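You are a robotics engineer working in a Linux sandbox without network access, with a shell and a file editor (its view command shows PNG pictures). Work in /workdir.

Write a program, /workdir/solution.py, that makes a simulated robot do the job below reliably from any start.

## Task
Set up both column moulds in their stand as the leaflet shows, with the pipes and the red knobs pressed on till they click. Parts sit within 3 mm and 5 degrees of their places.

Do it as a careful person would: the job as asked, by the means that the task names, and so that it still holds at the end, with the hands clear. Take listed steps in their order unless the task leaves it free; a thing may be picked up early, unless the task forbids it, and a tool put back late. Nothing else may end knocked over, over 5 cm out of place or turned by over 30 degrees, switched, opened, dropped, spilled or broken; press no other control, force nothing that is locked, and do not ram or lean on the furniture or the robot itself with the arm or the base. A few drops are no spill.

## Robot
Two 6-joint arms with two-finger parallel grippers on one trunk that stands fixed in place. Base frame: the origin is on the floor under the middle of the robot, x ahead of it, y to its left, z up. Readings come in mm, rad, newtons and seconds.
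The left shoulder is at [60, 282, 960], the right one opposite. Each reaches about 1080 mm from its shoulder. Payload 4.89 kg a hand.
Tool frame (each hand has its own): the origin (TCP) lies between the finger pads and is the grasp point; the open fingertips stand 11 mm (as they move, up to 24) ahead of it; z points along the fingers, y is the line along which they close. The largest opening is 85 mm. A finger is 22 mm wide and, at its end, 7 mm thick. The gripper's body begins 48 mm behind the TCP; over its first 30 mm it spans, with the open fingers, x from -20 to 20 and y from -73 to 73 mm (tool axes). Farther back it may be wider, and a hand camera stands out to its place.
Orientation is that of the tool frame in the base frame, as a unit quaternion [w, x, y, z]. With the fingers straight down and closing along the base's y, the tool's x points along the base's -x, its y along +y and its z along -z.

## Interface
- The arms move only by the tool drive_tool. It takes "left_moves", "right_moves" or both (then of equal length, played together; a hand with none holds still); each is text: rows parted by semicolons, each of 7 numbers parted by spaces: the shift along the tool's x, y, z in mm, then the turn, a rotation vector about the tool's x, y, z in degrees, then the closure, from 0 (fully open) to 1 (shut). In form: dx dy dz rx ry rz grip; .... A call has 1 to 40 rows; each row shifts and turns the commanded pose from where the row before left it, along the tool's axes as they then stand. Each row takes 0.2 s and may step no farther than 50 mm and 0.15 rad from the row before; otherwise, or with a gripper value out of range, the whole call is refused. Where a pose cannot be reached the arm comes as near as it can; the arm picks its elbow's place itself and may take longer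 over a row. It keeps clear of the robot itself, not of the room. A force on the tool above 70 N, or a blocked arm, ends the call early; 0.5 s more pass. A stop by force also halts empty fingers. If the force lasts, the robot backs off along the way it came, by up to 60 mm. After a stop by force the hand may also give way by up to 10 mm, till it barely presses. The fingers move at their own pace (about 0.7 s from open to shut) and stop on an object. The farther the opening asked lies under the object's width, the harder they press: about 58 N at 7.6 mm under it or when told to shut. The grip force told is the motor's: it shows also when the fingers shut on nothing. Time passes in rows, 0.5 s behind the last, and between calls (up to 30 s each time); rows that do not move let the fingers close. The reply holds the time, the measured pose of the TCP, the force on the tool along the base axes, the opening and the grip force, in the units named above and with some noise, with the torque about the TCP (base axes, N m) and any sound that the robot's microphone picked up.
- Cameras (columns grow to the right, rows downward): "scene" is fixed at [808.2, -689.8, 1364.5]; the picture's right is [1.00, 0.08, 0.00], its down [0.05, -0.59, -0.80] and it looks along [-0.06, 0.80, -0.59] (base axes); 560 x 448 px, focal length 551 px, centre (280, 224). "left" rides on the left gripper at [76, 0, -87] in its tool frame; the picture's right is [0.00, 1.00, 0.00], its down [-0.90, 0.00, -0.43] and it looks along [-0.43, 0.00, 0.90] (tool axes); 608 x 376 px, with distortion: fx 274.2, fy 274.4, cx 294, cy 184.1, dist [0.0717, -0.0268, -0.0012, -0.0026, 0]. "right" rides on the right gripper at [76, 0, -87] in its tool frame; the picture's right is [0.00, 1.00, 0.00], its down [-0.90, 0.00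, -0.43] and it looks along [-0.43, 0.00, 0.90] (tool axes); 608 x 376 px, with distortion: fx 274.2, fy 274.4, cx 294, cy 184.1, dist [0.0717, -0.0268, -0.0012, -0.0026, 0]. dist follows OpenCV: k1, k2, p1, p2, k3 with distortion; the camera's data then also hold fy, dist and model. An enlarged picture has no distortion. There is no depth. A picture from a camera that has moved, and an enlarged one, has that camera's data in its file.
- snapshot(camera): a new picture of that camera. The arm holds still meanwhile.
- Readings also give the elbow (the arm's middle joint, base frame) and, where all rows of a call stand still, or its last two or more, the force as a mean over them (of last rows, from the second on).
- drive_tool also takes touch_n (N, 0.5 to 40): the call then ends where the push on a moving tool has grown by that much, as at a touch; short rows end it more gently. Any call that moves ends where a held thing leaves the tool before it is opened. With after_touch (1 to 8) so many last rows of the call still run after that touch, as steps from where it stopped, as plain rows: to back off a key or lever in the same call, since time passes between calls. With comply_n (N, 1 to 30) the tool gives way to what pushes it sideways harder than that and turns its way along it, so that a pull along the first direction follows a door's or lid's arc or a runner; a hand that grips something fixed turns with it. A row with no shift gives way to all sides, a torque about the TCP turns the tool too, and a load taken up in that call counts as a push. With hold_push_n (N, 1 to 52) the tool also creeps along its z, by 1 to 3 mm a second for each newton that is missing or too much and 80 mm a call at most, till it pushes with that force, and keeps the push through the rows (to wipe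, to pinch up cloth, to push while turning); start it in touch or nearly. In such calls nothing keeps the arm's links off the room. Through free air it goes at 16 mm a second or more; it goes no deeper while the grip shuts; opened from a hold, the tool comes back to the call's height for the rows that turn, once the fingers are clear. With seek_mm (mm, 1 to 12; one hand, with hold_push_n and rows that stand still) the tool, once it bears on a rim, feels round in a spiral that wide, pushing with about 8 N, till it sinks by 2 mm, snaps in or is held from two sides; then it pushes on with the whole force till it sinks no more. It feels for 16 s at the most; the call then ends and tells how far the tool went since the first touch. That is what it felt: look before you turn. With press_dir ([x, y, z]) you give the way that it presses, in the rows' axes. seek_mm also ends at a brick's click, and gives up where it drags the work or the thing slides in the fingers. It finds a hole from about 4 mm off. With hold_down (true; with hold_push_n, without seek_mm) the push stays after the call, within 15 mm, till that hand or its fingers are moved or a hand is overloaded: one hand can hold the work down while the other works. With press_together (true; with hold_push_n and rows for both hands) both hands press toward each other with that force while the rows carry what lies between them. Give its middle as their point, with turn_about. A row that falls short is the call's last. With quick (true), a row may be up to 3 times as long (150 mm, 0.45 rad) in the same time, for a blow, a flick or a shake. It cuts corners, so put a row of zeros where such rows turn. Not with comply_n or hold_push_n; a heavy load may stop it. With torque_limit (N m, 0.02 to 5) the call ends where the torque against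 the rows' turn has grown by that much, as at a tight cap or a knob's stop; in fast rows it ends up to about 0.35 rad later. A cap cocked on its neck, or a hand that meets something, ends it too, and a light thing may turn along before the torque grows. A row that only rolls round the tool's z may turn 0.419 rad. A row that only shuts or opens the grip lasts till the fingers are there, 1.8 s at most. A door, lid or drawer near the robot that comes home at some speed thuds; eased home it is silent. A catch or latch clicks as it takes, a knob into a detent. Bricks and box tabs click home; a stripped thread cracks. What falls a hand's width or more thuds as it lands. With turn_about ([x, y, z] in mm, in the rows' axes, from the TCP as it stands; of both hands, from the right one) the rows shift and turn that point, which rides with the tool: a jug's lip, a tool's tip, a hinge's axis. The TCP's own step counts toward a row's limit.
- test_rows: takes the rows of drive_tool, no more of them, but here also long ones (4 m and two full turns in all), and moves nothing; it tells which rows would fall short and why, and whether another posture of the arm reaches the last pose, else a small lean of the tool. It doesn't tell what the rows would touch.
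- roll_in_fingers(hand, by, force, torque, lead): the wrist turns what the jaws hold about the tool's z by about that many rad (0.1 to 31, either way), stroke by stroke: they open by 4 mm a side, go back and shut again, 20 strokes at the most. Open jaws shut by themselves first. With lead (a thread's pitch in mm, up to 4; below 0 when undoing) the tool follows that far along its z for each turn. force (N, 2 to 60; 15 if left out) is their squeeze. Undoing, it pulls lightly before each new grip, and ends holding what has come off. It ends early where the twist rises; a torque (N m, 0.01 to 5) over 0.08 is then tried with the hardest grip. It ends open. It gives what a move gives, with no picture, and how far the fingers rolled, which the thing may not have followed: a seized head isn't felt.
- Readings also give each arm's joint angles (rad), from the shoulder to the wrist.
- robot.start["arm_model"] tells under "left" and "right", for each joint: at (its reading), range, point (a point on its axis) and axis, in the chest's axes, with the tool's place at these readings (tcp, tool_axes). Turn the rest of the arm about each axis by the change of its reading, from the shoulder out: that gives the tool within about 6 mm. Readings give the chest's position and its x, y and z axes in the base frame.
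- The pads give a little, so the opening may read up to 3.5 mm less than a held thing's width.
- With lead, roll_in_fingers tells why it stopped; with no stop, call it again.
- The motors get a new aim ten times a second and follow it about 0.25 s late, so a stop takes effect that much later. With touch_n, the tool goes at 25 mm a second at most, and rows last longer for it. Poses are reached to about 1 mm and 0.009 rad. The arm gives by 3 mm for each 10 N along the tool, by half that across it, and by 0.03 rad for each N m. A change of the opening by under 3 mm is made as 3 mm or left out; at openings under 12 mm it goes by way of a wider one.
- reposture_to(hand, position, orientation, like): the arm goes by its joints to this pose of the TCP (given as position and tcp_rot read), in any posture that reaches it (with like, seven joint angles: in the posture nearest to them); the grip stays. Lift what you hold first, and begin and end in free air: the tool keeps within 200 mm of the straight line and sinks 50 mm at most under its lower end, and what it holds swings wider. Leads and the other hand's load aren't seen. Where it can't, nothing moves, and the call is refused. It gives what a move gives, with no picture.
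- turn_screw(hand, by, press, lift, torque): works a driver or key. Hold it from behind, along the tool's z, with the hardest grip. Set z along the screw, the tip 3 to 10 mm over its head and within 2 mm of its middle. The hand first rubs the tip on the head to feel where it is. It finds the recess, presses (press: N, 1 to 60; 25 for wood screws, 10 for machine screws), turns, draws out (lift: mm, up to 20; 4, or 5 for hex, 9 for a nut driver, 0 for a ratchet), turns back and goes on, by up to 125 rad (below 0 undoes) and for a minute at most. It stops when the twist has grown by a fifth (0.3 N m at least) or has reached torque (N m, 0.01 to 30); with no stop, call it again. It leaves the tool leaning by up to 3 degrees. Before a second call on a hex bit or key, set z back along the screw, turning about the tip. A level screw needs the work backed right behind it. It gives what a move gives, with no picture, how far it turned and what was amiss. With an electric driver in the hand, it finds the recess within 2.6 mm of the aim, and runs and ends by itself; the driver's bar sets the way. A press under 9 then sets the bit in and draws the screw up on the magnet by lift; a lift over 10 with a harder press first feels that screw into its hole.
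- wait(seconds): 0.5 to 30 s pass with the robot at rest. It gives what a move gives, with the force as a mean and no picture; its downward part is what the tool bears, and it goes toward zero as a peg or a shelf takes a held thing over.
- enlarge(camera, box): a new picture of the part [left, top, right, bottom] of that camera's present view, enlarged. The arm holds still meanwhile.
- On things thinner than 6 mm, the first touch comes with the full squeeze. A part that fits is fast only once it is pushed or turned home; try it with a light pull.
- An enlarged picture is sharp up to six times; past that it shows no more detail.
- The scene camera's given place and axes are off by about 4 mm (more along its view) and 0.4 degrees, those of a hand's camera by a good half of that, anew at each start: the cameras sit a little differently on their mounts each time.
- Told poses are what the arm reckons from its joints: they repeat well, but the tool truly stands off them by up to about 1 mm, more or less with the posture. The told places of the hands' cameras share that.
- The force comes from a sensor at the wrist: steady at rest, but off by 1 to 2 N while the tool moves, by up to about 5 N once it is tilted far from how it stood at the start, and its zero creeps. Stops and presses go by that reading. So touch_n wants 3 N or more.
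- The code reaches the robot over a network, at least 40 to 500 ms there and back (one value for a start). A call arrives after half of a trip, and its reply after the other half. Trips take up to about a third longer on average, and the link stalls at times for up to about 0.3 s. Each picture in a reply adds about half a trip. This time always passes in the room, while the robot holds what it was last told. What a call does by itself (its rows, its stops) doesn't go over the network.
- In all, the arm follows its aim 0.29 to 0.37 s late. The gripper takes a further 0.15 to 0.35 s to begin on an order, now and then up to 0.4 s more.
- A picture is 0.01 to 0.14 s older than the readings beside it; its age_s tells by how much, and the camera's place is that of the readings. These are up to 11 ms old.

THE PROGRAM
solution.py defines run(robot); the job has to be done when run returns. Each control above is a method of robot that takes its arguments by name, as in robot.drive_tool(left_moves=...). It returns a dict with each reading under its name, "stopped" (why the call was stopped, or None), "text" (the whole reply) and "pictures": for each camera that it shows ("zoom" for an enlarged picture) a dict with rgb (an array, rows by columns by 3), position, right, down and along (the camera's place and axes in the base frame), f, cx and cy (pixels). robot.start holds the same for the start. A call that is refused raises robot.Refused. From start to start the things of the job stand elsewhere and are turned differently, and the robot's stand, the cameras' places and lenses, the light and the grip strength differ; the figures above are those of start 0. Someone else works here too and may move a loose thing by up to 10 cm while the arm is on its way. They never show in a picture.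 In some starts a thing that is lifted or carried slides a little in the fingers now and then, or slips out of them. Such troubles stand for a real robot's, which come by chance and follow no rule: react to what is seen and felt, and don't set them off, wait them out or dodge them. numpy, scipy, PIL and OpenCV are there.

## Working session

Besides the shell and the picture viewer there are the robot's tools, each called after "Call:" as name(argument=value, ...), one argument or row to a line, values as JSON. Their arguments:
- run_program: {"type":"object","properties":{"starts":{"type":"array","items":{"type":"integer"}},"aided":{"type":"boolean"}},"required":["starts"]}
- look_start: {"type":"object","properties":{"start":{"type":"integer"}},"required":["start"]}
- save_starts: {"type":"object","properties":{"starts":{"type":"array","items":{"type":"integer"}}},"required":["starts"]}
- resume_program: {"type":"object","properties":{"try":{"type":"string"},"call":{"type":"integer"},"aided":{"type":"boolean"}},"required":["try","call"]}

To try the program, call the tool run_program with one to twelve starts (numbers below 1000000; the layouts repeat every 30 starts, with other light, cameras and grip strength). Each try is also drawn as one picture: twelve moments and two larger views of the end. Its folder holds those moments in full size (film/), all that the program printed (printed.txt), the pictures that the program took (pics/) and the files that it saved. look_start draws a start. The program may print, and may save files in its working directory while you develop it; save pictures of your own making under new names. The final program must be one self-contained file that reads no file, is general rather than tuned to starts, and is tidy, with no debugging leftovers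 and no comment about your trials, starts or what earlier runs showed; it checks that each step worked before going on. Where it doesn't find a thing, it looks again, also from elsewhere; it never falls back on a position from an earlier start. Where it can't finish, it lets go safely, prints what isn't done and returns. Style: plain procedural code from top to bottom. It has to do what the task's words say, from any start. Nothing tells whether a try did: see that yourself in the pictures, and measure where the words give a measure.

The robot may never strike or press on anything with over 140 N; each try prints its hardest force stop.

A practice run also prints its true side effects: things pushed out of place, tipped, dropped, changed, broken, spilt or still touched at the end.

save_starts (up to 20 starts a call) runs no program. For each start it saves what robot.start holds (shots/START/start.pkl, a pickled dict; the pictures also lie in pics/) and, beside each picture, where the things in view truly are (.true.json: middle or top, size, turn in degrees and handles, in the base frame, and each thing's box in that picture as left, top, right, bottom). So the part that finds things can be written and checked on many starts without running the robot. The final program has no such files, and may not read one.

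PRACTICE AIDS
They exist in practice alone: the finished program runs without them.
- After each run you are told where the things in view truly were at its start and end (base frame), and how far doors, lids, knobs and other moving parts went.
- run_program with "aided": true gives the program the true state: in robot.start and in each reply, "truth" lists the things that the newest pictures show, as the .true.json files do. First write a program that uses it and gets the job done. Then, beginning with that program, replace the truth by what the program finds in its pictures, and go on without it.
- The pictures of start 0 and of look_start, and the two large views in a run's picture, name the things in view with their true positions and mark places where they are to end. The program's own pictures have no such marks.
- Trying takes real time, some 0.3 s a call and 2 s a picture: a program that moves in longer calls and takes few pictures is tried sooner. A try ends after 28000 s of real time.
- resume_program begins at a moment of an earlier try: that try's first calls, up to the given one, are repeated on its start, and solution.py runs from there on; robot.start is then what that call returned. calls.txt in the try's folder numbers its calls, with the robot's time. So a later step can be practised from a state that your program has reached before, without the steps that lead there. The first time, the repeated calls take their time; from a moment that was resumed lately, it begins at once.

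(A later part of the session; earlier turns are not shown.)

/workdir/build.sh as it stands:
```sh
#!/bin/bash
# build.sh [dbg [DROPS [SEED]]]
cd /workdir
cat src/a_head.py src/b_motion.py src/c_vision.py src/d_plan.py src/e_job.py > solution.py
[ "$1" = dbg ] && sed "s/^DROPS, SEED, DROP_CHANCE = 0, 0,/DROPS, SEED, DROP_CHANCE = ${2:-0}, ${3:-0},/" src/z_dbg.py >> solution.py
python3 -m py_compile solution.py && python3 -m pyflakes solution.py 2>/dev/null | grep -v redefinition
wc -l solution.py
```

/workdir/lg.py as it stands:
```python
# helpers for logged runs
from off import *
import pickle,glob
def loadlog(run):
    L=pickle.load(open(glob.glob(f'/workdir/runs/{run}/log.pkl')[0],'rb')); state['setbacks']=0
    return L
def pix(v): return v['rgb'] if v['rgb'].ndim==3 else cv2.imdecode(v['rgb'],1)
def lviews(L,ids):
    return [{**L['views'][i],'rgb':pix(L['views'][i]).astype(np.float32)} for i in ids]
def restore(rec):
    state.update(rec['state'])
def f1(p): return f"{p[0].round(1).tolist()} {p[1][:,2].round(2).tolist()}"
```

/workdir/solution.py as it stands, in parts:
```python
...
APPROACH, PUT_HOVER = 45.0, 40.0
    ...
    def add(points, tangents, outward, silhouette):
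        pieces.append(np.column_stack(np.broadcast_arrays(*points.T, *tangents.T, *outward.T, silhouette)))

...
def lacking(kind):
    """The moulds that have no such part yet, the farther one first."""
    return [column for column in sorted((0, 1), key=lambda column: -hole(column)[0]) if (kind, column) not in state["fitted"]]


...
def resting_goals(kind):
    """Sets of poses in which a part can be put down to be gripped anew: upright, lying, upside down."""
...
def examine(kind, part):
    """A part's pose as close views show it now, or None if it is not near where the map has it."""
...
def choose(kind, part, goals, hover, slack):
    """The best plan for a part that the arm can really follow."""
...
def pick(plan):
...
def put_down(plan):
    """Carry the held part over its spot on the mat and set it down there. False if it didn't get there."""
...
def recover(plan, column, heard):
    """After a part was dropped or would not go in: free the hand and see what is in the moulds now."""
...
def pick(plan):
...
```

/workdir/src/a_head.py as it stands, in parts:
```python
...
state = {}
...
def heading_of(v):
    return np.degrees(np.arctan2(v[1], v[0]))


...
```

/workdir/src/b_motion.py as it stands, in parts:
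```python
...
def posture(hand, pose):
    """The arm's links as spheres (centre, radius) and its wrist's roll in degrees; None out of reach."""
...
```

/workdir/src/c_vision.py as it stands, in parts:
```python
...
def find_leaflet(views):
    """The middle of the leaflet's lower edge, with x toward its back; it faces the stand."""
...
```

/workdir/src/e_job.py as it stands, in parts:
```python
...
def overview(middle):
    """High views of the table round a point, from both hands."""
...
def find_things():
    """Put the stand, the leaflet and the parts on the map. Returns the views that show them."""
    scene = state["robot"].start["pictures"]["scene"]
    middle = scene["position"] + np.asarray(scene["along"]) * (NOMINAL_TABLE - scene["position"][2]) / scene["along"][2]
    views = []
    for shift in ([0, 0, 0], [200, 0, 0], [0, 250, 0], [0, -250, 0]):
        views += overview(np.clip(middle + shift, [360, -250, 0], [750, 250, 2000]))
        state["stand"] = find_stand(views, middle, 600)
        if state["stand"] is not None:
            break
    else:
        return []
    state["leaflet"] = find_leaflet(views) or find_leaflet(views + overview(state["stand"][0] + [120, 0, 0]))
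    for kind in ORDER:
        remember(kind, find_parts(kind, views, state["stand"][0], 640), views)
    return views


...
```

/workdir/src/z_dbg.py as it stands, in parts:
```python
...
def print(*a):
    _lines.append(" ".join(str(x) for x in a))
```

Call:
resume_program(
  try="027_start93",
  call=557,
  aided=true,
)

```text
start 93: the program ran to its end; ended at 1149 s after 194 calls; force stops 0; side effects: none; picture: runs/028_start93/film.png
truly, at the start (base frame, mm): column stand middle [509.0, 31.0, 750.0], turned 7.0 degrees; end cup middle [383.0, 397.0, 761.0], turned -82.0 degrees; pull rod middle [525.0, -131.0, 826.0], turned -168.0 degrees; guide lid middle [349.0, -89.0, 755.0], turned 174.0 degrees; end cup middle [372.0, 251.0, 761.0], turned 12.0 degrees; pull rod middle [533.0, -257.0, 826.0], turned -92.0 degrees; guide lid middle [436.0, -222.0, 758.0], turned 12.0 degrees; column pipe middle [510.0, 436.0, 774.0], turned -7.0 degrees; pull knob middle [414.0, -123.0, 760.0], turned -133.0 degrees; column pipe middle [470.0, 332.0, 774.0], turned -97.0 degrees; pull knob middle [360.0, -251.0, 760.0], turned 88.0 degrees; rod board middle [450.0, -202.0, 744.0], turned -92.0 degrees; pipe board middle [441.0, 353.0, 744.0], turned -82.0 degrees; face cloth middle [611.0, -507.0, 760.0], its own corners [[630.0, -434.0, 745.0], [555.0, -496.0, 743.0], [589.0, -651.0, 743.0], [707.0, -446.0, 745.0]], 35% lying open; column mould leaflet middle [758.0, -25.0, 873.0], turned -94.0 degrees
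truly, at the end (base frame, mm): column stand middle [509.0, 31.0, 750.0], turned 7.0 degrees; end cup middle [562.0, 37.0, 760.0], turned -106.0 degrees; pull rod middle [457.0, 27.0, 829.0], turned -168.0 degrees; guide lid middle [562.0, 38.0, 864.0], turned 119.0 degrees; end cup middle [457.0, 26.0, 760.0], turned 13.0 degrees; pull rod middle [563.0, 38.0, 829.0], turned -83.0 degrees; guide lid middle [457.0, 26.0, 864.0], turned -105.0 degrees; column pipe middle [562.0, 37.0, 807.0], turned 161.0 degrees; pull knob middle [457.0, 27.0, 906.0], turned -141.0 degrees; column pipe middle [457.0, 26.0, 807.0], turned 161.0 degrees; pull knob middle [563.0, 38.0, 906.0], turned 84.0 degrees; face cloth middle [611.0, -507.0, 760.0], its own corners [[630.0, -434.0, 745.0], [555.0, -496.0, 743.0], [589.0, -651.0, 743.0], [707.0, -446.0, 745.0]], 35% lying open; pipe board middle [441.0, 354.0, 744.0], turned -82.0 degrees
cpu 31s rss 153 Both moulds are set up. | STOP pick! put_down!
```

```bash
cd /workdir; head -60 runs/028_start93/trace.txt | cut -c1-300
```

```text
      drive right {} at [452.8,215.3,1081.0] off [-0.1,0.4,-49.0] F[-0.5, 0.4, -0.8] op 85.3 fell short
      drive right {} at [451.9,214.0,1084.0] off [-0.9,-1.3,-46.0] F[-0.5, 0.3, -1.2] op 85.3 fell short
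      drive right {} at [452.1,212.9,1087.8] off [0.2,-1.1,-42.2] F[-0.2, 0.1, -1.1] op 85.3 fell short
862  survey(lid,[449.5,210.8,750.0],0) -> [<[449.2,210.4,758.6] z[0.0,-0.0,-1.0]>] [5s]
862  choose(lid,150.00,0.00) -> None [1s]
862  choose(lid,40.00,0.00) -> None [1s]
862  choose(lid,40.00,0.00) -> plan(left lid c37.0 w74.0 g<[456.0,207.4,763.3] z[-0.75,0.33,-0.58]> held<[0.4,0.0,8.8] z[-0.82,0.0,0.57]> put<[666.1,234.8,777.4] z[0.55,-0.15,-0.82]>) [0s]
      #0 pick lid [v4] at [449.5,209.6,758.7] d[0.3,-0.7,0.1] a0.1 sup 0.78 merit 1.05
882  pick() -> True [0s]
887   carry() -> True [0s]
      #1 measure_held lid [v5] at [671.5,233.5,809.3] d[0.7,-0.5,-1.6] a0.5 sup 0.75 merit 1.09
      #2 measure_held lid [v5] at [671.5,233.5,809.3] d[0.6,-0.5,6.5] a0.4 sup 0.75 merit 1.09
887   measure_held() -> True [0s]
      drive left {'touch_n': 4} at [665.1,235.4,776.7] off [-1.0,0.5,8.5] F[1.4, -0.1, -1.9] op 54.8 stopped in row 30 (left hand): the force on the tool changed
897  put_down() -> True [0s]
897 fit_one(lid,0) -> None [8s]
903  survey(lid,[679.5,231.2,768.1],0) -> [<[663.3,208.2,767.2] z[0.96,-0.28,-0.0]>] [3s]
910  survey(lid,[672.0,205.7,767.2],0) -> [<[663.3,208.4,768.2] z[0.96,-0.28,-0.0]>] [3s]
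910  choose(lid,150.00,0.00) -> plan(left lid c10.4 w74.0 g<[684.3,202.2,778.1] z[-0.68,0.2,-0.71]> held<[8.5,0.0,22.5] z[-0.71,0.0,-0.71]> put<[449.8,30.8,876.6] z[0.61,-0.35,-0.71]>) [0s]
      STOP 915.7 stopped in row 9 (left hand): the arm was blocked; the commanded pose is now the measured one
      drive left {} at [713.9,193.5,811.5] off [-1.0,0.3,1.6] F[1.1, -2.1, 2.6] op 85.3 stopped in row 9 (left hand): the arm was blocked; the comma
916  pick() -> False [0s]
916 fit_one(lid,0) -> None [6s]
921  survey(lid,[671.9,205.9,768.2],1) -> [<[663.7,208.3,767.4] z[0.96,-0.28,0.01]>] [2s]
921  choose(lid,150.00,0.00) -> plan(left lid c10.3 w74.0 g<[684.7,202.0,777.5] z[-0.67,0.2,-0.71]> held<[8.5,0.0,22.5] z[-0.71,0.0,-0.71]> put<[449.8,30.8,876.6] z[0.61,-0.35,-0.71]>) [0s]
      #3 pick lid [v18] at [663.6,208.1,767.1] d[-0.1,-0.1,-0.4] a0.3 sup 0.81 merit 1.08
937  pick() -> True [0s]
942   carry() -> True [0s]
      #4 measure_held lid [v21] at [462.1,23.9,1004.1] d[3.2,-2.1,-0.9] a0.4 sup 0.80 merit 0.87
      #5 measure_held lid [v21] at [460.1,26.0,999.4] d[1.5,-0.2,2.3] a2.1 sup 0.47 merit 0.28
942   measure_held() -> True [0s]
      #6 track_stand stand [v19,v20] at [508.7,31.9,759.6] d[-1.4,0.0,-0.0] a0.0 sup 0.77 merit 0.00
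      #7 track_part pipe [v20] at [457.5,25.7,752.2] d[-0.5,0.1,-0.0] a0.1 sup 0.75 merit 1.00
      #8 track_part rod [v20] at [458.7,26.5,752.1] d[-0.1,-0.0,-0.0] a0.1 sup 0.90 merit 0.00
      drive left {'touch_n': 4} at [446.5,33.8,928.4] off [1.0,0.8,54.1] F[2.1, 0.4, -1.6] op 54.0 stopped in row 8 (left hand): the force on the tool changed 
959   carry() -> True [0s]
      #9 measure_held lid [v24] at [457.4,26.0,1004.6] d[-0.9,0.3,0.3] a0.9 sup 0.77 merit 0.86
      #10 measure_held lid [v24] at [456.6,26.8,999.1] d[-1.4,0.9,2.8] a1.6 sup 0.50 merit 0.25
959   measure_held() -> True [0s]
      #11 track_stand stand [v22,v23] at [508.7,32.0,759.6] d[-0.0,0.1,0.0] a0.0 sup 0.77 merit 0.00
      #12 track_part pipe [v23] at [457.3,26.0,752.2] d[-0.1,0.0,-0.0] a0.2 sup 0.75 merit 1.00
      #13 track_part rod [v23] at [458.7,26.4,752.1] d[0.0,-0.1,-0.0] a0.0 sup 0.91 merit 0.00
      drive left {'touch_n': 4} at [445.6,32.7,884.6] off [-1.1,0.1,10.4] F[1.8, 0.3, -1.7] op 54.0 stopped in row 40 (left hand): the force on the tool changed
980   carry() -> True [0s]
      #14 measure_held lid [v27] at [457.9,25.4,1004.1] d[0.4,-0.2,-0.6] a0.9 sup 0.79 merit 0.87
      #15 measure_held lid [v27] at [458.0,25.4,1004.0] d[0.5,-0.3,7.4] a0.8 sup 0.78 merit 0.86
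980   measure_held() -> True [0s]
      #16 track_stand stand [v25,v26] at [508.6,32.1,759.6] d[-0.1,0.1,-0.1] a0.0 sup 0.76 merit 0.00
      #17 track_part pipe [v26] at [457.2,26.4,752.2] d[0.1,-0.0,-0.0] a0.2 sup 0.74 merit 1.03
      #18 track_part rod [v26] at [458.5,26.6,752.1] d[-0.1,-0.1,-0.0] a0.1 sup 0.92 merit 0.00
      drive left {'touch_n': 4} at [446.3,31.7,877.5] off [-0.9,-0.6,3.0] F[2.2, 0.0, -2.0] op 54.0 stopped in row 6 (left hand): the force on the tool changed 
1005  insert() -> True [1s]
      #19 track_stand stand [v28,v30] at [509.3,30.9,759.6] d[0.8,-1.2,-0.0] a0.0 sup 0.84 merit 0.00
      #20 is_seated lid [v29,v31] at [456.4,26.1,856.1] d[-1.3,1.3,1.5] a0.2 sup 0.86 merit 1.14
      #21 track_part rod [v29,v31] at [456.7,26.4,752.3] d[-2.4,1.5,0.3] a0.2 sup 0.91 merit 0.00
1011   is_seated(left,lid,0) -> True [1s]
1011  secure(lid,0) -> None [1s]
1011 fit_one(lid,0) -> None [4s]
1021  survey(knob,[360.8,-251.1,759.9],0) -> [<[361.4,-250.6,750.1] z[-0.0,-0.0,1.0]>,<[415.9,-122.6,749.8] z[0.0,0.0,1.0]>] [3s]
1021  choose(knob,62.00,0.00) -> plan(right knob c1.8 w42.0 g<[361.3,-250.7,778.9] z[0.0,0.0,-1.0]> held<[-0.0,0.0,28.8] z[-0.0,-0.0,-1.0]> put<[561.0,37.0,923.4] z[-0.0,-0.0,-1.0]>) [0s]
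```

```bash
cd /workdir && cat > t23.py <<'E'
from lg import *
L=loadlog('028_start93')
restore(L['finds'][2]); lf=state['leaflet']
print(lf[0].round(1), heading_of(lf[1][:,0]))
for v in L['views'][:30]:
    for t in v['truth'] or []:
        if 'leaflet' in str(t.get('name')): print(v['id'],t); break
print([k for k in L['views'][0]])
for i in (6,8,10,12,14,16,18): print(i,f1(L['views'][i]['tool']))
pose=(np.array([713.9,193.5,811.5]),L['views'][18]['tool'][1])
print(posture('left',pose))
E
python3 t23.py | cut -c1-330; grep -E " 91[0-9]\.[0-9] s" runs/028_start93/calls.txt; ls runs/028_start93/film
```

```text
598 910.0 s drive_tool
599 910.2 s enlarge
600 910.4 s enlarge
601 913.2 s test_rows
602 913.3 s test_rows
603 915.7 s drive_tool
604 915.9 s test_rows
605 918.7 s drive_tool
606 918.7 s enlarge
607 918.9 s enlarge
608 919.1 s test_rows
00_791s.png
01_837s.png
02_837s.png
03_882s.png
04_935s.png
05_935s.png
06_987s.png
07_987s.png
08_1045s.png
09_1103s.png
10_1103s.png
11_1149s.pngTraceback (most recent call last):
  File "/workdir/t23.py", line 4, in <module>
    print(lf[0].round(1), heading_of(lf[1][:,0]))
          ~~^^^
TypeError: 'NoneType' object is not subscriptable
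```

View /workdir/runs/028_start93/film.png

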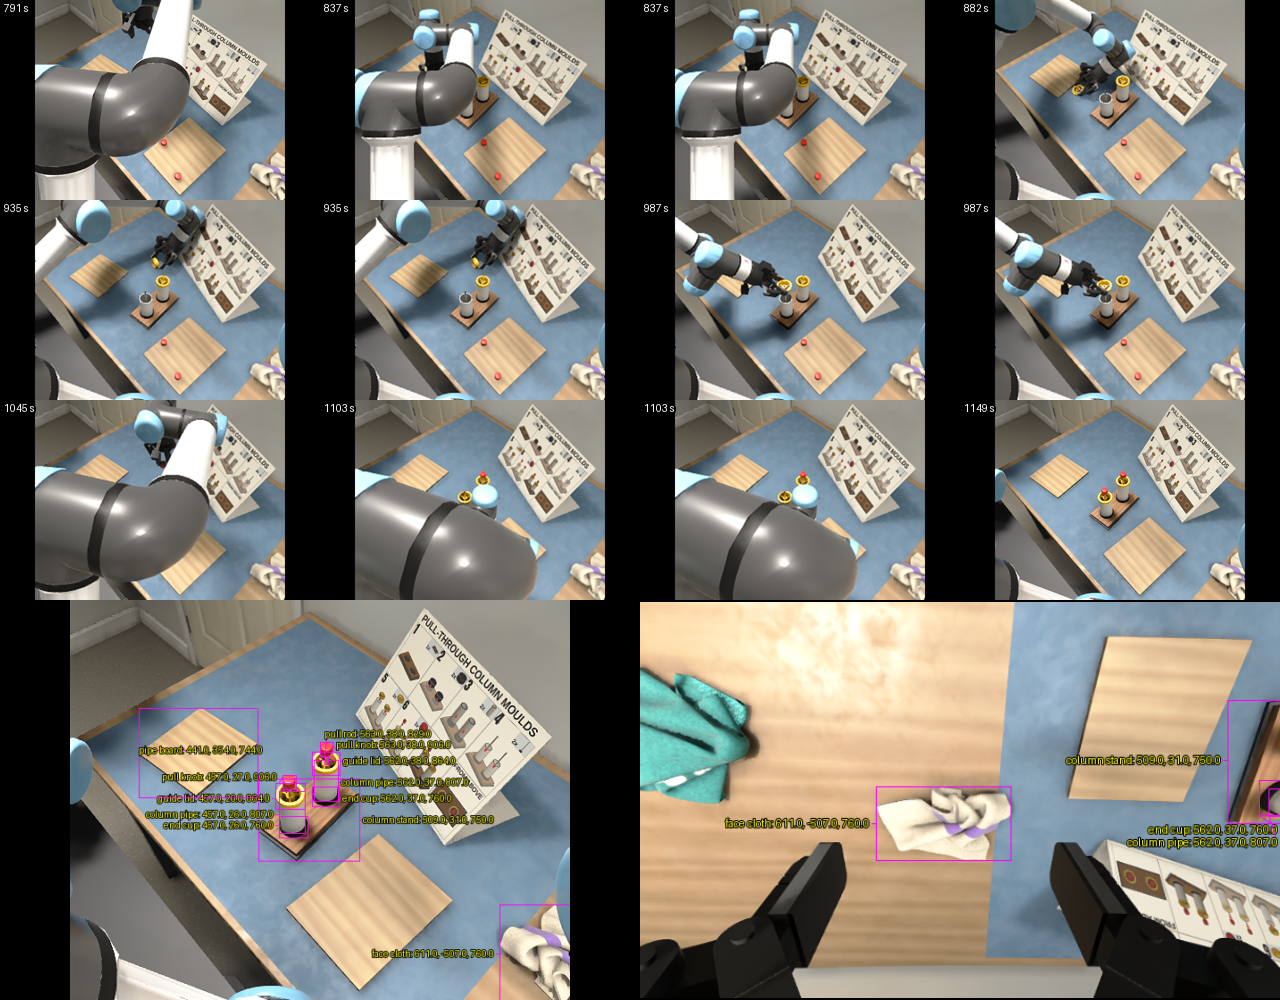

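```bash
cd /workdir && for f in runs/02[0-6]*/trace.txt runs/01[689]*/trace.txt; do echo $f $(grep "find_leaflet" $f | sed 's/.*-> //; s/ \[[0-9]*s\]//' | tr '\n' ' '); done | cut -c1-170; head -30 runs/026_start93/trace.txt | cut -c1-200
```

```text
runs/020_start14/trace.txt <[611.8,-28.6,741.6] z[0.0,0.0,1.0]>
runs/020_start15/trace.txt <[619.6,62.2,741.4] z[0.0,0.0,1.0]>
runs/020_start16/trace.txt <[618.4,81.2,741.2] z[0.0,0.0,1.0]>
runs/020_start18/trace.txt <[604.0,94.9,741.0] z[0.0,0.0,1.0]>
runs/020_start30/trace.txt <[903.7,178.7,742.2] z[0.0,0.0,1.0]>
runs/020_start33/trace.txt <[661.9,-18.5,741.1] z[0.0,0.0,1.0]>
runs/020_start37/trace.txt <[623.8,113.5,740.8] z[0.0,0.0,1.0]>
runs/020_start4/trace.txt <[622.8,88.4,742.1] z[0.0,0.0,1.0]>
runs/020_start9/trace.txt None
runs/021_start31/trace.txt <[662.3,-19.5,741.6] z[0.0,0.0,1.0]>
runs/021_start33/trace.txt <[661.8,-18.0,742.3] z[0.0,0.0,1.0]>
runs/021_start35/trace.txt <[628.1,17.7,742.7] z[0.0,0.0,1.0]>
runs/021_start36/trace.txt <[646.2,100.2,742.7] z[0.0,0.0,1.0]>
runs/021_start38/trace.txt <[596.6,57.6,742.1] z[0.0,0.0,1.0]>
runs/021_start40/trace.txt <[620.2,179.9,742.9] z[0.0,0.0,1.0]>
runs/021_start41/trace.txt <[627.9,55.0,742.3] z[0.0,0.0,1.0]>
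runs/021_start42/trace.txt <[626.1,4.4,740.1] z[0.0,0.0,1.0]>
runs/022_start31/trace.txt
runs/023_start43/trace.txt <[914.6,20.6,740.1] z[0.0,0.0,1.0]>
runs/023_start47/trace.txt <[613.6,-22.1,741.4] z[0.0,0.0,1.0]>
runs/023_start49/trace.txt <[597.9,25.5,741.7] z[0.0,0.0,1.0]>
runs/023_start60/trace.txt <[901.1,177.5,739.8] z[0.0,0.0,1.0]>
runs/023_start62/trace.txt <[814.4,73.5,742.0] z[0.0,0.0,1.0]>
runs/023_start66/trace.txt <[638.8,97.4,742.0] z[0.0,0.0,1.0]>
runs/023_start70/trace.txt <[614.7,185.2,743.9] z[0.0,0.0,1.0]>
runs/023_start71/trace.txt <[626.6,53.7,743.4] z[0.0,0.0,1.0]>
runs/025_start43/trace.txt <[914.6,20.5,739.8] z[0.0,0.0,1.0]>
runs/025_start62/trace.txt <[814.5,73.6,742.2] z[0.0,0.0,1.0]>
runs/025_start73/trace.txt <[912.0,18.6,741.0] z[0.0,0.0,1.0]>
runs/025_start74/trace.txt <[613.6,-23.7,742.3] z[0.0,0.0,1.0]>
runs/025_start75/trace.txt <[616.0,60.2,742.3] z[0.0,0.0,1.0]>
runs/025_start76/trace.txt <[613.4,82.0,744.5] z[0.0,0.0,1.0]>
runs/025_start78/trace.txt <[603.7,95.7,743.1] z[0.0,0.0,1.0]>
runs/025_start79/trace.txt <[598.1,24.8,740.7] z[0.0,0.0,1.0]>
runs/026_start90/trace.txt <[906.0,177.2,742.9] z[0.0,0.0,1.0]> None None
runs/026_start91/trace.txt <[661.7,-17.3,743.0] z[0.0,0.0,1.0]> None None
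runs/026_start93/trace.txt <[659.0,-18.6,741.5] z[0.0,0.0,1.0]> None None
runs/026_start94/trace.txt <[621.9,88.6,741.3] z[0.0,0.0,1.0]> None None
runs/026_start95/trace.txt <[627.8,17.7,744.8] z[0.0,0.0,1.0]> None None
runs/026_start97/trace.txt <[621.2,115.0,744.2] z[0.0,0.0,1.0]> <[89.1,585.4,740.0] z[0.0,0.0,1.0]>
runs/026_start98/trace.txt <[597.0,58.7,738.9] z[0.0,0.0,1.0]> <[508.1,542.4,740.0] z[0.0,0.0,1.0]>
runs/026_start99/trace.txt <[662.8,16.6,742.1] z[0.0,0.0,1.0]> None None
runs/016_start12/trace.txt <[625.3,5.4,741.7] z[0.0,0.0,1.0]>
runs/016_start5/trace.txt <[628.3,18.8,741.3] z[0.0,0.0,1.0]>
runs/016_start7/trace.txt <[622.8,112.7,739.3] z[0.0,0.0,1.0]>
runs/016_start8/trace.txt <[593.1,59.1,740.9] z[0.0,0.0,1.0]>
runs/018_start0/trace.txt <[906.0,182.1,740.0] z[0.0,0.0,1.0]>
runs/018_start1/trace.txt <[663.0,-10.7,739.6] z[0.0,0.0,1.0]>
runs/018_start11/trace.txt <[626.1,60.7,741.4] z[0.0,0.0,1.0]>
runs/018_start13/trace.txt <[916.8,19.6,740.7] z[0.0,0.0,1.0]>
runs/018_start17/trace.txt <[610.7,-19.1,740.7] z[0.0,0.0,1.0]>
runs/018_start19/trace.txt <[597.9,22.8,741.1] z[0.0,0.0,1.0]>
runs/018_start2/trace.txt <[815.5,77.1,741.2] z[0.0,0.0,1.0]>
runs/018_start6/trace.txt <[642.4,98.5,741.6] z[0.0,0.0,1.0]>
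runs/019_start10/trace.txt None
runs/019_start17/trace.txt <[610.7,-19.2,741.0] z[0.0,0.0,1.0]>
runs/019_start19/trace.txt <[597.8,22.5,741.7] z[0.0,0.0,1.0]>
runs/019_start2/trace.txt <[815.4,77.3,741.3] z[0.0,0.0,1.0]>
runs/019_start3/trace.txt <[659.9,-17.4,742.4] z[0.0,0.0,1.0]>
runs/019_start6/trace.txt <[642.3,98.8,741.6] z[0.0,0.0,1.0]>
36  find_stand() -> <[512.0,31.5,759.1] z[0.0,0.0,1.0]> [3s]
36  find_leaflet() -> <[659.0,-18.6,741.5] z[0.0,0.0,1.0]> [3s]
      SPOIL [79. 24.  0.]
      drive left {'touch_n': 5} at [591.2,55.9,784.0] off [-0.0,0.5,10.7] F[-0.1, 0.2, 0.0] op 2.1 stopped in row 16 (left hand): the force on the tool changed
79   touch([591.2,55.4,759.1]) -> left [0s]
100   calibrate(right) -> False [0s]
123   calibrate(left) -> False [0s]
123  gauge() -> False [2s]
151  find_stand() -> <[511.6,31.3,760.0] z[0.0,0.0,1.0]> [3s]
151  find_leaflet() -> None [1s]
185  find_leaflet() -> None [2s]
      drive left {'touch_n': 5} at [511.2,31.0,784.1] off [-0.4,-0.3,9.9] F[0.4, -0.3, 0.3] op 2.7 stopped in row 17 (left hand): the force on the tool changed
222   touch([511.6,31.3,760.0]) -> left [0s]
244   calibrate(right) -> True [0s]
267   calibrate(left) -> True [0s]
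267  gauge() -> True [1s]
267 get_bearings() -> True [57s]
274 survey(pipe,[508.2,433.4,773.1],0) -> [<[501.4,381.4,774.5] z[0.16,0.99,0.0]>,<[525.1,325.4,774.4] z[-0.99,0.12,0.0]>] [1s]
274 teeters(<[501.4,381.4,774.5] z[0.16,0.99,0.0]>) -> False [0s]
279 survey(pipe,[469.7,328.1,780.2],0) -> [<[501.6,381.3,774.1] z[0.16,0.99,-0.0]>,<[525.1,325.5,774.6] z[-0.99,0.12,-0.0]>] [1s]
279 teeters(<[525.1,325.5,774.6] z[-0.99,0.12,-0.0]>) -> False [0s]
285  survey(cup,[381.0,394.7,762.2],0) -> [<[382.9,396.7,749.7] z[0.0,-0.0,1.0]>] [1s]
285  choose(cup,110.00,0.00) -> plan(left cup c1.7 w76.0 g<[382.9,396.7,783.8] z[-0.0,0.0,-1.0]> held<[0.0,0.0,34.1] z[-0.0,-0.0,-1.0]> put<[561.0,37.2,782.0] z[0.0,0.0,-1.0]>) [0s]
      #0 pick cup [v80] at [382.5,396.4,749.5] d[-0.4,-0.4,-0.3] a0.1 sup 0.66 merit 0.95
299  pick() -> True [0s]
305   carry() -> True [0s]
      #1 measure_held cup [v83] at [560.2,36.7,856.8] d[-0.0,-0.3,-0.3] a0.3 sup 0.66 merit 0.85
      #2 measure_held cup [v83] at [560.2,36.6,856.8] d[-0.0,-0.3,7.7] a0.3 sup 0.66 merit 0.84
305   measure_held() -> True [0s]
      #3 track_stand stand [v81,v82] at [509.3,31.2,759.8] d[-0.1,-0.0,-0.1] a0.0 sup 0.84 merit 0.00
```

```bash
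cd /workdir && python3 - <<'E'
s=open('src/e_job.py').read()
old='''    state["leaflet"] = find_leaflet(views) or find_leaflet(views + overview(state["stand"][0] + [120, 0, 0]))
'''
new='''    state["leaflet"] = None
    state["leaflet"] = find_leaflet(views) or find_leaflet(views + overview(state["stand"][0] + [120, 0, 0]))
'''
assert old in s
open('src/e_job.py','w').write(s.replace(old,new))
E
cat > t24.py <<'E'
from lg import *
for run in sys.argv[1:]:
    L=loadlog(run)
    for f in L['finds']:
        if f['kind']=='cup' and len(f['views'])>8:
            restore(f); state['leaflet']=None
            V=lviews(L,f['views']); r=find_leaflet(V)
            tr=[(t['middle'],t.get('yaw')) for v in L['views'][:20] for t in (v.get('truth') or []) if 'leaflet' in str(t)][:1]
            print(run,len(V),r and (r[0].round(1),round(heading_of(r[1][:,0]),1)),tr)
E
ls runs/019_start10 runs/020_start9; python3 t24.py 019_start10 020_start9 026_start90 026_start93 026_start97 026_start98 026_start99
```

```text
runs/019_start10:
calls.txt
film
film.png
pics
printed.txt
solution.py
trace.txt

runs/020_start9:
calls.txt
film
film.png
log.pkl
pics
printed.txt
solution.py
trace.txtTraceback (most recent call last):
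  File "/workdir/t24.py", line 3, in <module>
    L=loadlog(run)
  File "/workdir/lg.py", line 5, in loadlog
    L=pickle.load(open(glob.glob(f'/workdir/runs/{run}/log.pkl')[0],'rb')); state['setbacks']=0
                       ~~~~~~~~~~~~~~~~~~~~~~~~~~~~~~~~~~~~~~~~~^^^
IndexError: list index out of range
```

```bash
cd /workdir && python3 t24.py 020_start9 026_start90 026_start93 026_start97 026_start98 026_start99 023_start70 021_start40 2>&1 | tail -20; df -h /workdir | tail -1
```

```text
Traceback (most recent call last):
  File "/workdir/t24.py", line 8, in <module>
    tr=[(t['middle'],t.get('yaw')) for v in L['views'][:20] for t in (v.get('truth') or []) if 'leaflet' in str(t)][:1]
         ~^^^^^^^^^^
KeyError: 'middle'
/dev/vda        252G   10G   72G  13% /
```

```bash
cd /workdir && sed -i "s/(t\['middle'\],t.get('yaw'))/str(t)[:150]/" t24.py && python3 t24.py 020_start9 026_start90 026_start93 026_start97 026_start98 026_start99 023_start70 021_start40 2>&1 | tail -20
```

```text
020_start9 16 (array([660. ,  15.2, 741. ]), np.float64(-5.7)) ["{'name': 'column mould leaflet', 'centre': [759.0, 8.0, 873.0], 'size': [420.0, 193.0, 265.0], 'yaw': -96.0, 'tilt': 0, 'foot_top_z': [740.0, 1005.0]}"]
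026_start90 16 (array([906. , 177.3, 743.6]), np.float64(38.7)) ["{'name': 'column mould leaflet', 'centre': [981.0, 239.0, 873.0], 'size': [420.0, 193.0, 265.0], 'yaw': -51.0, 'tilt': 0, 'foot_top_z': [740.0, 1005.0"]
026_start90 16 (array([905.8, 177.6, 743.1]), np.float64(38.7)) ["{'name': 'column mould leaflet', 'centre': [981.0, 239.0, 873.0], 'size': [420.0, 193.0, 265.0], 'yaw': -51.0, 'tilt': 0, 'foot_top_z': [740.0, 1005.0"]
026_start93 16 (array([659. , -18.8, 741.3]), np.float64(-4.2)) ["{'name': 'column mould leaflet', 'centre': [758.0, -25.0, 873.0], 'size': [420.0, 193.0, 265.0], 'yaw': -94.0, 'tilt': 0, 'foot_top_z': [740.0, 1005.0"]
026_start93 16 (array([659.2, -18.8, 741.3]), np.float64(-4.3)) ["{'name': 'column mould leaflet', 'centre': [758.0, -25.0, 873.0], 'size': [420.0, 193.0, 265.0], 'yaw': -94.0, 'tilt': 0, 'foot_top_z': [740.0, 1005.0"]
026_start97 16 (array([621.5, 115.1, 742.9]), np.float64(6.1)) ["{'name': 'column mould leaflet', 'centre': [718.0, 125.0, 873.0], 'size': [420.0, 193.0, 265.0], 'yaw': -84.0, 'tilt': 0, 'foot_top_z': [740.0, 1005.0"]
026_start97 16 (array([621.4, 115.1, 743.4]), np.float64(6.2)) ["{'name': 'column mould leaflet', 'centre': [718.0, 125.0, 873.0], 'size': [420.0, 193.0, 265.0], 'yaw': -84.0, 'tilt': 0, 'foot_top_z': [740.0, 1005.0"]
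026_start98 16 (array([597.1,  58.7, 739.1]), np.float64(9.2)) ["{'name': 'column mould leaflet', 'centre': [692.0, 75.0, 873.0], 'size': [420.0, 193.0, 265.0], 'yaw': -80.0, 'tilt': 0, 'foot_top_z': [740.0, 1005.0]"]
026_start98 16 (array([597.2,  58.6, 738.6]), np.float64(9.1)) ["{'name': 'column mould leaflet', 'centre': [692.0, 75.0, 873.0], 'size': [420.0, 193.0, 265.0], 'yaw': -80.0, 'tilt': 0, 'foot_top_z': [740.0, 1005.0]"]
026_start99 16 (array([662.8,  16.6, 742.3]), np.float64(-6.0)) ["{'name': 'column mould leaflet', 'centre': [759.0, 8.0, 873.0], 'size': [420.0, 193.0, 265.0], 'yaw': -96.0, 'tilt': 0, 'foot_top_z': [740.0, 1005.0]}"]
026_start99 16 (array([662.6,  16.8, 742.8]), np.float64(-6.0)) ["{'name': 'column mould leaflet', 'centre': [759.0, 8.0, 873.0], 'size': [420.0, 193.0, 265.0], 'yaw': -96.0, 'tilt': 0, 'foot_top_z': [740.0, 1005.0]}"]
023_start70 16 (array([614.7, 185.2, 743.5]), np.float64(12.1)) ["{'name': 'column mould leaflet', 'centre': [711.0, 201.0, 873.0], 'size': [420.0, 193.0, 265.0], 'yaw': -78.0, 'tilt': 0, 'foot_top_z': [740.0, 1005.0"]
021_start40 16 (array([619.8, 179.9, 743.5]), np.float64(12.2)) ["{'name': 'column mould leaflet', 'centre': [711.0, 201.0, 873.0], 'size': [420.0, 193.0, 265.0], 'yaw': -78.0, 'tilt': 0, 'foot_top_z': [740.0, 1005.0"]
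```

```bash
cd /workdir && cat > src/z_flip.py <<'E'


# practice: turn one part of some kinds upside down before it is fitted
_fit_one2, _flipped = fit_one, set()


def fit_one(kind, column):
    if kind in ("cup", "lid", "knob") and kind not in _flipped and len(lacking(kind)) == 1:
        _flipped.add(kind)
        for index in (1, 2):
            part = state["loose"][kind] and examine(kind, state["loose"][kind][0])
            plan = part and choose(kind, part, resting_goals(kind)[index], PUT_HOVER, 0.0)
            print("      FLIP", kind, index, bool(plan))
            if plan and pick(plan) and not put_down(plan):
                recover(plan, column, state["clicks"])
        print("      FLIP done")
    _fit_one2(kind, column)
E
./build.sh dbg && cat src/z_flip.py >> solution.py
```

```text
1852 solution.py
```

Call:
run_program(
  starts=[100,102,103,104,105,106,120,122],
  aided=true,
)

```text
start 100: the program ran to its end; ended at 6342 s after 3943 calls; force stops 0; side effects: none; picture: runs/029_start100/film.png
truly, at the start (base frame, mm): column stand middle [401.0, 135.0, 750.0], turned -159.0 degrees; end cup middle [330.0, 421.0, 761.0], turned -77.0 degrees; pull rod middle [420.0, -93.0, 826.0], turned 132.0 degrees; guide lid middle [337.0, -44.0, 758.0], turned 40.0 degrees; end cup middle [335.0, 320.0, 761.0], turned 2.0 degrees; pull rod middle [476.0, -200.0, 826.0], turned -92.0 degrees; guide lid middle [359.0, -168.0, 758.0], turned 85.0 degrees; column pipe middle [439.0, 468.0, 774.0], turned -127.0 degrees; pull knob middle [281.0, -152.0, 760.0], turned -113.0 degrees; column pipe middle [530.0, 328.0, 771.0], turned -58.0 degrees; pull knob middle [303.0, -193.0, 760.0], turned 88.0 degrees; column mould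 leaflet middle [711.0, 201.0, 873.0], turned -78.0 degrees; face cloth middle [561.0, -457.0, 760.0], its own corners [[581.0, -383.0, 745.0], [505.0, -446.0, 743.0], [539.0, -600.0, 743.0], [658.0, -396.0, 745.0]], 35% lying open; pipe board middle [392.0, 382.0, 744.0], turned -77.0 degrees; rod board middle [393.0, -144.0, 744.0], turned -92.0 degrees
truly, at the end (base frame, mm): column stand middle [384.0, 159.0, 750.0], turned -176.0 degrees; end cup middle [332.0, 156.0, 760.0], turned -98.0 degrees; pull rod middle [397.0, -87.0, 826.0], turned 137.0 degrees; guide lid middle [310.0, -45.0, 758.0], turned 45.0 degrees; end cup middle [436.0, 163.0, 760.0], turned -17.0 degrees; pull rod middle [462.0, -188.0, 826.0], turned -87.0 degrees; guide lid middle [343.0, -166.0, 758.0], turned 90.0 degrees; column pipe middle [436.0, 163.0, 807.0], turned 144.0 degrees; pull knob middle [263.0, -157.0, 760.0], turned -108.0 degrees; column pipe middle [520.0, -5.0, 795.0], turned 68.0 degrees; pull knob middle [289.0, -196.0, 760.0], turned 93.0 degrees; face cloth middle [561.0, -457.0, 760.0], its own corners [[581.0, -383.0, 745.0], [505.0, -446.0, 743.0], [539.0, -600.0, 743.0], [658.0, -396.0, 745.0]], 35% lying open; pipe board middle [392.0, 382.0, 744.0], turned -77.0 degrees
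cpu 307s rss 1032 Not done: pipe of mould 1, rod of mould 1, rod of mould 2, lid of mould 1, lid of mould 2, knob of mould 1, knob of mould 2 | NOREACH NOROUTE carry! insert! lose! put_down!

start 102: the program ran to its end; ended at 990 s after 604 calls; force stops 0; side effects: none; picture: runs/029_start102/film.png
truly, at the start (base frame, mm): column stand middle [405.0, 9.0, 750.0], turned -179.0 degrees; end cup middle [300.0, 382.0, 761.0], turned -88.0 degrees; pull rod middle [503.0, -135.0, 826.0], turned -46.0 degrees; guide lid middle [405.0, -137.0, 758.0], turned -50.0 degrees; end cup middle [287.0, 245.0, 761.0], turned -78.0 degrees; pull rod middle [478.0, -234.0, 826.0], turned -91.0 degrees; guide lid middle [372.0, -259.0, 758.0], turned 68.0 degrees; column pipe middle [395.0, 386.0, 774.0], turned -76.0 degrees; pull knob middle [312.0, -96.0, 760.0], turned -98.0 degrees; column pipe middle [442.0, 250.0, 774.0], turned -99.0 degrees; pull knob middle [305.0, -231.0, 760.0], turned 89.0 degrees; column mould leaflet middle [718.0, -13.0, 873.0], turned -103.0 degrees; face cloth middle [561.0, -507.0, 760.0], its own corners [[581.0, -433.0, 745.0], [505.0, -496.0, 743.0], [539.0, -650.0, 743.0], [658.0, -446.0, 745.0]], 35% lying open; pipe board middle [354.0, 331.0, 744.0], turned -88.0 degrees
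truly, at the end (base frame, mm): column stand middle [405.0, 9.0, 750.0], turned -179.0 degrees; end cup middle [354.0, 9.0, 760.0], turned 66.0 degrees; pull rod middle [355.0, 9.0, 829.0], turned -28.0 degrees; guide lid middle [354.0, 9.0, 864.0], turned -40.0 degrees; end cup middle [458.0, 9.0, 760.0], turned -58.0 degrees; pull rod middle [459.0, 9.0, 829.0], turned -91.0 degrees; guide lid middle [458.0, 9.0, 864.0], turned 78.0 degrees; column pipe middle [458.0, 9.0, 807.0], turned -119.0 degrees; pull knob middle [355.0, 9.0, 906.0], turned 5.0 degrees; column pipe middle [354.0, 9.0, 807.0], turned 115.0 degrees; pull knob middle [459.0, 9.0, 906.0], turned 88.0 degrees; face cloth middle [561.0, -507.0, 760.0], its own corners [[581.0, -433.0, 745.0], [505.0, -496.0, 743.0], [539.0, -650.0, 743.0], [658.0, -446.0, 745.0]], 35% lying open; pipe board middle [354.0, 331.0, 744.0], turned -88.0 degrees
cpu 130s rss 330 Both moulds are set up. | NOROUTE put_down!

start 103: the program ran to its end; ended at 7215 s after 5662 calls; force stops 0; side effects: none; picture: runs/029_start103/film.png
truly, at the start (base frame, mm): column stand middle [748.0, 65.0, 750.0], turned 112.0 degrees; end cup middle [641.0, 393.0, 761.0], turned -96.0 degrees; pull rod middle [748.0, -127.0, 826.0], turned -83.0 degrees; guide lid middle [646.0, -185.0, 758.0], turned -38.0 degrees; end cup middle [579.0, 317.0, 760.0], turned 108.0 degrees; pull rod middle [761.0, -230.0, 826.0], turned -83.0 degrees; guide lid middle [665.0, -287.0, 758.0], turned -135.0 degrees; column pipe middle [777.0, 413.0, 774.0], turned 83.0 degrees; pull knob middle [618.0, -112.0, 760.0], turned 132.0 degrees; column pipe middle [733.0, 330.0, 774.0], turned -11.0 degrees; pull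 knob middle [589.0, -252.0, 760.0], turned 97.0 degrees; rod board middle [670.0, -189.0, 744.0], turned -83.0 degrees; pipe board middle [687.0, 336.0, 744.0], turned -96.0 degrees; face cloth middle [861.0, -507.0, 760.0], its own corners [[881.0, -433.0, 745.0], [805.0, -496.0, 743.0], [839.0, -650.0, 743.0], [958.0, -446.0, 745.0]], 35% lying open; column mould leaflet middle [1010.0, 10.0, 873.0], turned -95.0 degrees
truly, at the end (base frame, mm): column stand middle [748.0, 65.0, 750.0], turned 112.0 degrees; end cup middle [769.0, 17.0, 760.0], turned -116.0 degrees; pull rod middle [748.0, -127.0, 826.0], turned -83.0 degrees; guide lid middle [646.0, -185.0, 758.0], turned -38.0 degrees; end cup middle [728.0, 113.0, 760.0], turned 130.0 degrees; pull rod middle [761.0, -230.0, 826.0], turned -83.0 degrees; guide lid middle [665.0, -287.0, 758.0], turned -135.0 degrees; column pipe middle [539.0, 196.0, 795.0], turned 147.0 degrees; pull knob middle [618.0, -112.0, 760.0], turned 132.0 degrees; column pipe middle [769.0, 17.0, 807.0], turned 127.0 degrees; pull knob middle [589.0, -252.0, 760.0], turned 97.0 degrees
cpu 581s rss 1831 Not done: pipe of mould 2, rod of mould 1, rod of mould 2, lid of mould 1, lid of mould 2, knob of mould 1, knob of mould 2 | insert! pick! put_down!

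start 104: the program ran to its end; ended at 5808 s after 4814 calls; force stops 0; side effects: none; picture: runs/029_start104/film.png
truly, at the start (base frame, mm): column stand middle [470.0, 71.0, 750.0], turned 0.0 degrees; end cup middle [344.0, 382.0, 761.0], turned -88.0 degrees; pull rod middle [475.0, -106.0, 826.0], turned 145.0 degrees; guide lid middle [381.0, -92.0, 758.0], turned 26.0 degrees; end cup middle [302.0, 245.0, 761.0], turned 37.0 degrees; pull rod middle [462.0, -244.0, 826.0], turned -95.0 degrees; guide lid middle [383.0, -218.0, 758.0], turned 49.0 degrees; column pipe middle [431.0, 423.0, 774.0], turned -10.0 degrees; pull knob middle [269.0, -84.0, 760.0], turned -49.0 degrees; column pipe middle [459.0, 286.0, 774.0], turned 62.0 degrees; column mould leaflet middle [709.0, -22.0, 873.0], turned -88.0 degrees; face cloth middle [561.0, -507.0, 760.0], its own corners [[580.0, -434.0, 745.0], [505.0, -496.0, 743.0], [539.0, -651.0, 743.0], [657.0, -446.0, 745.0]], 35% lying open; rod board middle [381.0, -185.0, 744.0], turned -95.0 degrees; pipe board middle [398.0, 331.0, 744.0], turned -88.0 degrees
truly, at the end (base frame, mm): column stand middle [470.0, 71.0, 750.0], turned 0.0 degrees; end cup middle [522.0, 71.0, 760.0], turned -109.0 degrees; pull rod middle [475.0, -106.0, 826.0], turned 145.0 degrees; guide lid middle [381.0, -92.0, 758.0], turned 26.0 degrees; end cup middle [417.0, 71.0, 760.0], turned 95.0 degrees; pull rod middle [462.0, -244.0, 826.0], turned -95.0 degrees; guide lid middle [383.0, -218.0, 758.0], turned 49.0 degrees; column pipe middle [560.0, 311.0, 795.0], turned -101.0 degrees; pull knob middle [269.0, -84.0, 760.0], turned -49.0 degrees; column pipe middle [522.0, 71.0, 807.0], turned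 71.0 degrees; pull knob middle [289.0, -230.0, 760.0], turned 85.0 degrees; face cloth middle [561.0, -507.0, 760.0], its own corners [[580.0, -434.0, 745.0], [505.0, -496.0, 743.0], [539.0, -651.0, 743.0], [657.0, -446.0, 745.0]], 35% lying open; pipe board middle [398.0, 331.0, 744.0], turned -88.0 degrees
cpu 313s rss 1437 Not done: pipe of mould 1, rod of mould 1, rod of mould 2, lid of mould 1, lid of mould 2, knob of mould 1, knob of mould 2 | NOROUTE carry! insert! lose! put_down!

start 105: the program ran to its end; ended at 5317 s after 4475 calls; force stops 0; side effects: none; picture: runs/029_start105/film.png
truly, at the start (base frame, mm): column stand middle [428.0, 76.0, 750.0], turned 125.0 degrees; end cup middle [364.0, 397.0, 761.0], turned -104.0 degrees; pull rod middle [506.0, -137.0, 826.0], turned -10.0 degrees; guide lid middle [398.0, -196.0, 758.0], turned 45.0 degrees; end cup middle [346.0, 323.0, 761.0], turned 162.0 degrees; pull rod middle [481.0, -284.0, 826.0], turned -88.0 degrees; guide lid middle [391.0, -286.0, 758.0], turned -88.0 degrees; column pipe middle [498.0, 391.0, 774.0], turned -16.0 degrees; pull knob middle [328.0, -225.0, 760.0], turned -58.0 degrees; column pipe middle [470.0, 237.0, 774.0], turned -88.0 degrees; pull knob middle [308.0, -288.0, 760.0], turned 92.0 degrees; column mould leaflet middle [710.0, 41.0, 873.0], turned -103.0 degrees; rod board middle [394.0, -234.0, 744.0], turned -88.0 degrees; face cloth middle [561.0, -507.0, 760.0], its own corners [[580.0, -434.0, 745.0], [505.0, -496.0, 743.0], [539.0, -651.0, 743.0], [657.0, -446.0, 745.0]], 35% lying open; pipe board middle [402.0, 334.0, 744.0], turned -104.0 degrees
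truly, at the end (base frame, mm): column stand middle [428.0, 76.0, 750.0], turned 125.0 degrees; end cup middle [458.0, 33.0, 760.0], turned -155.0 degrees; pull rod middle [506.0, -137.0, 826.0], turned -10.0 degrees; guide lid middle [398.0, -196.0, 758.0], turned 45.0 degrees; end cup middle [398.0, 120.0, 760.0], turned -59.0 degrees; pull rod middle [481.0, -284.0, 826.0], turned -88.0 degrees; guide lid middle [391.0, -286.0, 758.0], turned -88.0 degrees; column pipe middle [197.0, -39.0, 765.0], turned 13.0 degrees; pull knob middle [328.0, -225.0, 760.0], turned -58.0 degrees; column pipe middle [458.0, 33.0, 807.0], turned 161.0 degrees; pull knob middle [308.0, -288.0, 760.0], turned 92.0 degrees; face cloth middle [561.0, -507.0, 760.0], its own corners [[580.0, -434.0, 745.0], [505.0, -496.0, 743.0], [539.0, -651.0, 743.0], [657.0, -446.0, 745.0]], 35% lying open; pipe board middle [402.0, 334.0, 744.0], turned -104.0 degrees
cpu 426s rss 1144 Not done: pipe of mould 2, rod of mould 1, rod of mould 2, lid of mould 1, lid of mould 2, knob of mould 1, knob of mould 2 | NOREACH carry! insert! is_seated! lose! put_down! roll_clear!

start 106: the program ran to its end; ended at 966 s after 606 calls; force stops 0; side effects: none; picture: runs/029_start106/film.png
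truly, at the start (base frame, mm): column stand middle [468.0, 80.0, 750.0], turned 25.0 degrees; end cup middle [300.0, 433.0, 761.0], turned -87.0 degrees; pull rod middle [470.0, -84.0, 826.0], turned -86.0 degrees; end cup middle [322.0, 341.0, 761.0], turned 100.0 degrees; pull rod middle [476.0, -188.0, 826.0], turned -86.0 degrees; guide lid middle [386.0, -193.0, 758.0], turned -86.0 degrees; column pipe middle [439.0, 440.0, 774.0], turned -111.0 degrees; pull knob middle [478.0, -136.0, 760.0], turned -68.0 degrees; column pipe middle [418.0, 345.0, 774.0], turned 178.0 degrees; face cloth middle [561.0, -457.0, 760.0], its own corners [[581.0, -383.0, 745.0], [505.0, -446.0, 743.0], [539.0, -600.0, 743.0], [658.0, -396.0, 745.0]], 35% lying open; column mould leaflet middle [710.0, 86.0, 873.0], turned -87.0 degrees; pipe board middle [354.0, 383.0, 744.0], turned -87.0 degrees
truly, at the end (base frame, mm): column stand middle [468.0, 80.0, 750.0], turned 25.0 degrees; end cup middle [422.0, 58.0, 760.0], turned -105.0 degrees; pull rod middle [423.0, 59.0, 829.0], turned -77.0 degrees; guide lid middle [422.0, 59.0, 864.0], turned -61.0 degrees; end cup middle [515.0, 103.0, 760.0], turned 96.0 degrees; pull rod middle [516.0, 104.0, 829.0], turned -67.0 degrees; guide lid middle [516.0, 104.0, 864.0], turned -79.0 degrees; column pipe middle [422.0, 58.0, 807.0], turned 146.0 degrees; pull knob middle [423.0, 59.0, 906.0], turned -66.0 degrees; column pipe middle [515.0, 103.0, 807.0], turned -169.0 degrees; pull knob middle [516.0, 104.0, 906.0], turned 90.0 degrees; face cloth middle [561.0, -457.0, 760.0], its own corners [[581.0, -383.0, 745.0], [505.0, -446.0, 743.0], [539.0, -600.0, 743.0], [658.0, -396.0, 745.0]], 35% lying open; pipe board middle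 [354.0, 383.0, 744.0], turned -87.0 degrees
cpu 132s rss 331 Both moulds are set up. | NOREACH NOROUTE pick! put_down!

start 120: the program ran to its end; ended at 4839 s after 3533 calls; force stops 0; side effects: column pipe1 on the floor; picture: runs/029_start120/film.png
truly, at the start (base frame, mm): column stand middle [763.0, 99.0, 750.0], turned 98.0 degrees; end cup middle [460.0, 215.0, 761.0], turned -41.0 degrees; pull rod middle [952.0, -22.0, 826.0], turned 161.0 degrees; guide lid middle [826.0, -89.0, 758.0], turned -48.0 degrees; end cup middle [514.0, 143.0, 761.0], turned 138.0 degrees; pull rod middle [1002.0, -118.0, 826.0], turned -45.0 degrees; guide lid middle [787.0, -196.0, 758.0], turned 45.0 degrees; column pipe middle [646.0, 248.0, 774.0], turned -5.0 degrees; pull knob middle [913.0, -80.0, 760.0], turned 70.0 degrees; column pipe middle [575.0, 203.0, 774.0], turned 13.0 degrees; pull knob middle [880.0, -240.0, 760.0], turned 135.0 degrees; pipe board middle [534.0, 220.0, 744.0], turned -41.0 degrees; column mould leaflet middle [981.0, 239.0, 873.0], turned -51.0 degrees; rod board middle [905.0, -141.0, 744.0], turned -45.0 degrees
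truly, at the end (base frame, mm): column stand middle [763.0, 99.0, 750.0], turned 98.0 degrees; end cup middle [771.0, 47.0, 760.0], turned -24.0 degrees; pull rod middle [952.0, -22.0, 826.0], turned 161.0 degrees; guide lid middle [826.0, -89.0, 758.0], turned -48.0 degrees; end cup middle [757.0, 150.0, 760.0], turned -39.0 degrees; pull rod middle [1002.0, -118.0, 826.0], turned -45.0 degrees; guide lid middle [787.0, -196.0, 758.0], turned 45.0 degrees; column pipe middle [771.0, 47.0, 807.0], turned 176.0 degrees; pull knob middle [913.0, -80.0, 760.0], turned 70.0 degrees; column pipe middle [256.0, -440.0, 25.0], turned 45.0 degrees; pull knob middle [880.0, -240.0, 760.0], turned 135.0 degrees
cpu 354s rss 894 Not done: pipe of mould 2, rod of mould 1, rod of mould 2, lid of mould 1, lid of mould 2, knob of mould 1, knob of mould 2 | NOROUTE carry! insert! lose! put_down! search_table!

start 122: the program ran to its end; ended at 7581 s after 5711 calls; force stops 0; side effects: none; picture: runs/029_start122/film.png
truly, at the start (base frame, mm): column stand middle [625.0, 48.0, 750.0], turned -2.0 degrees; end cup middle [550.0, 410.0, 761.0], turned -70.0 degrees; pull rod middle [644.0, -103.0, 826.0], turned 166.0 degrees; guide lid middle [565.0, -135.0, 758.0], turned -92.0 degrees; end cup middle [572.0, 327.0, 761.0], turned -58.0 degrees; pull rod middle [652.0, -242.0, 826.0], turned -92.0 degrees; guide lid middle [463.0, -118.0, 758.0], turned -151.0 degrees; column pipe middle [698.0, 431.0, 774.0], turned 176.0 degrees; pull knob middle [633.0, -342.0, 751.0], turned -113.0 degrees; column pipe middle [644.0, 377.0, 774.0], turned 17.0 degrees; pull knob middle [479.0, -237.0, 760.0], turned 88.0 degrees; rod board middle [568.0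, -187.0, 744.0], turned -92.0 degrees; pipe board middle [617.0, 379.0, 744.0], turned -70.0 degrees; column mould leaflet middle [910.0, 70.0, 873.0], turned -93.0 degrees
truly, at the end (base frame, mm): 
cpu 345s rss 1645 Not done: pipe of mould 1, rod of mould 1, rod of mould 2, lid of mould 1, lid of mould 2, knob of mould 1, knob of mould 2 | NOREACH insert! put_down!
```

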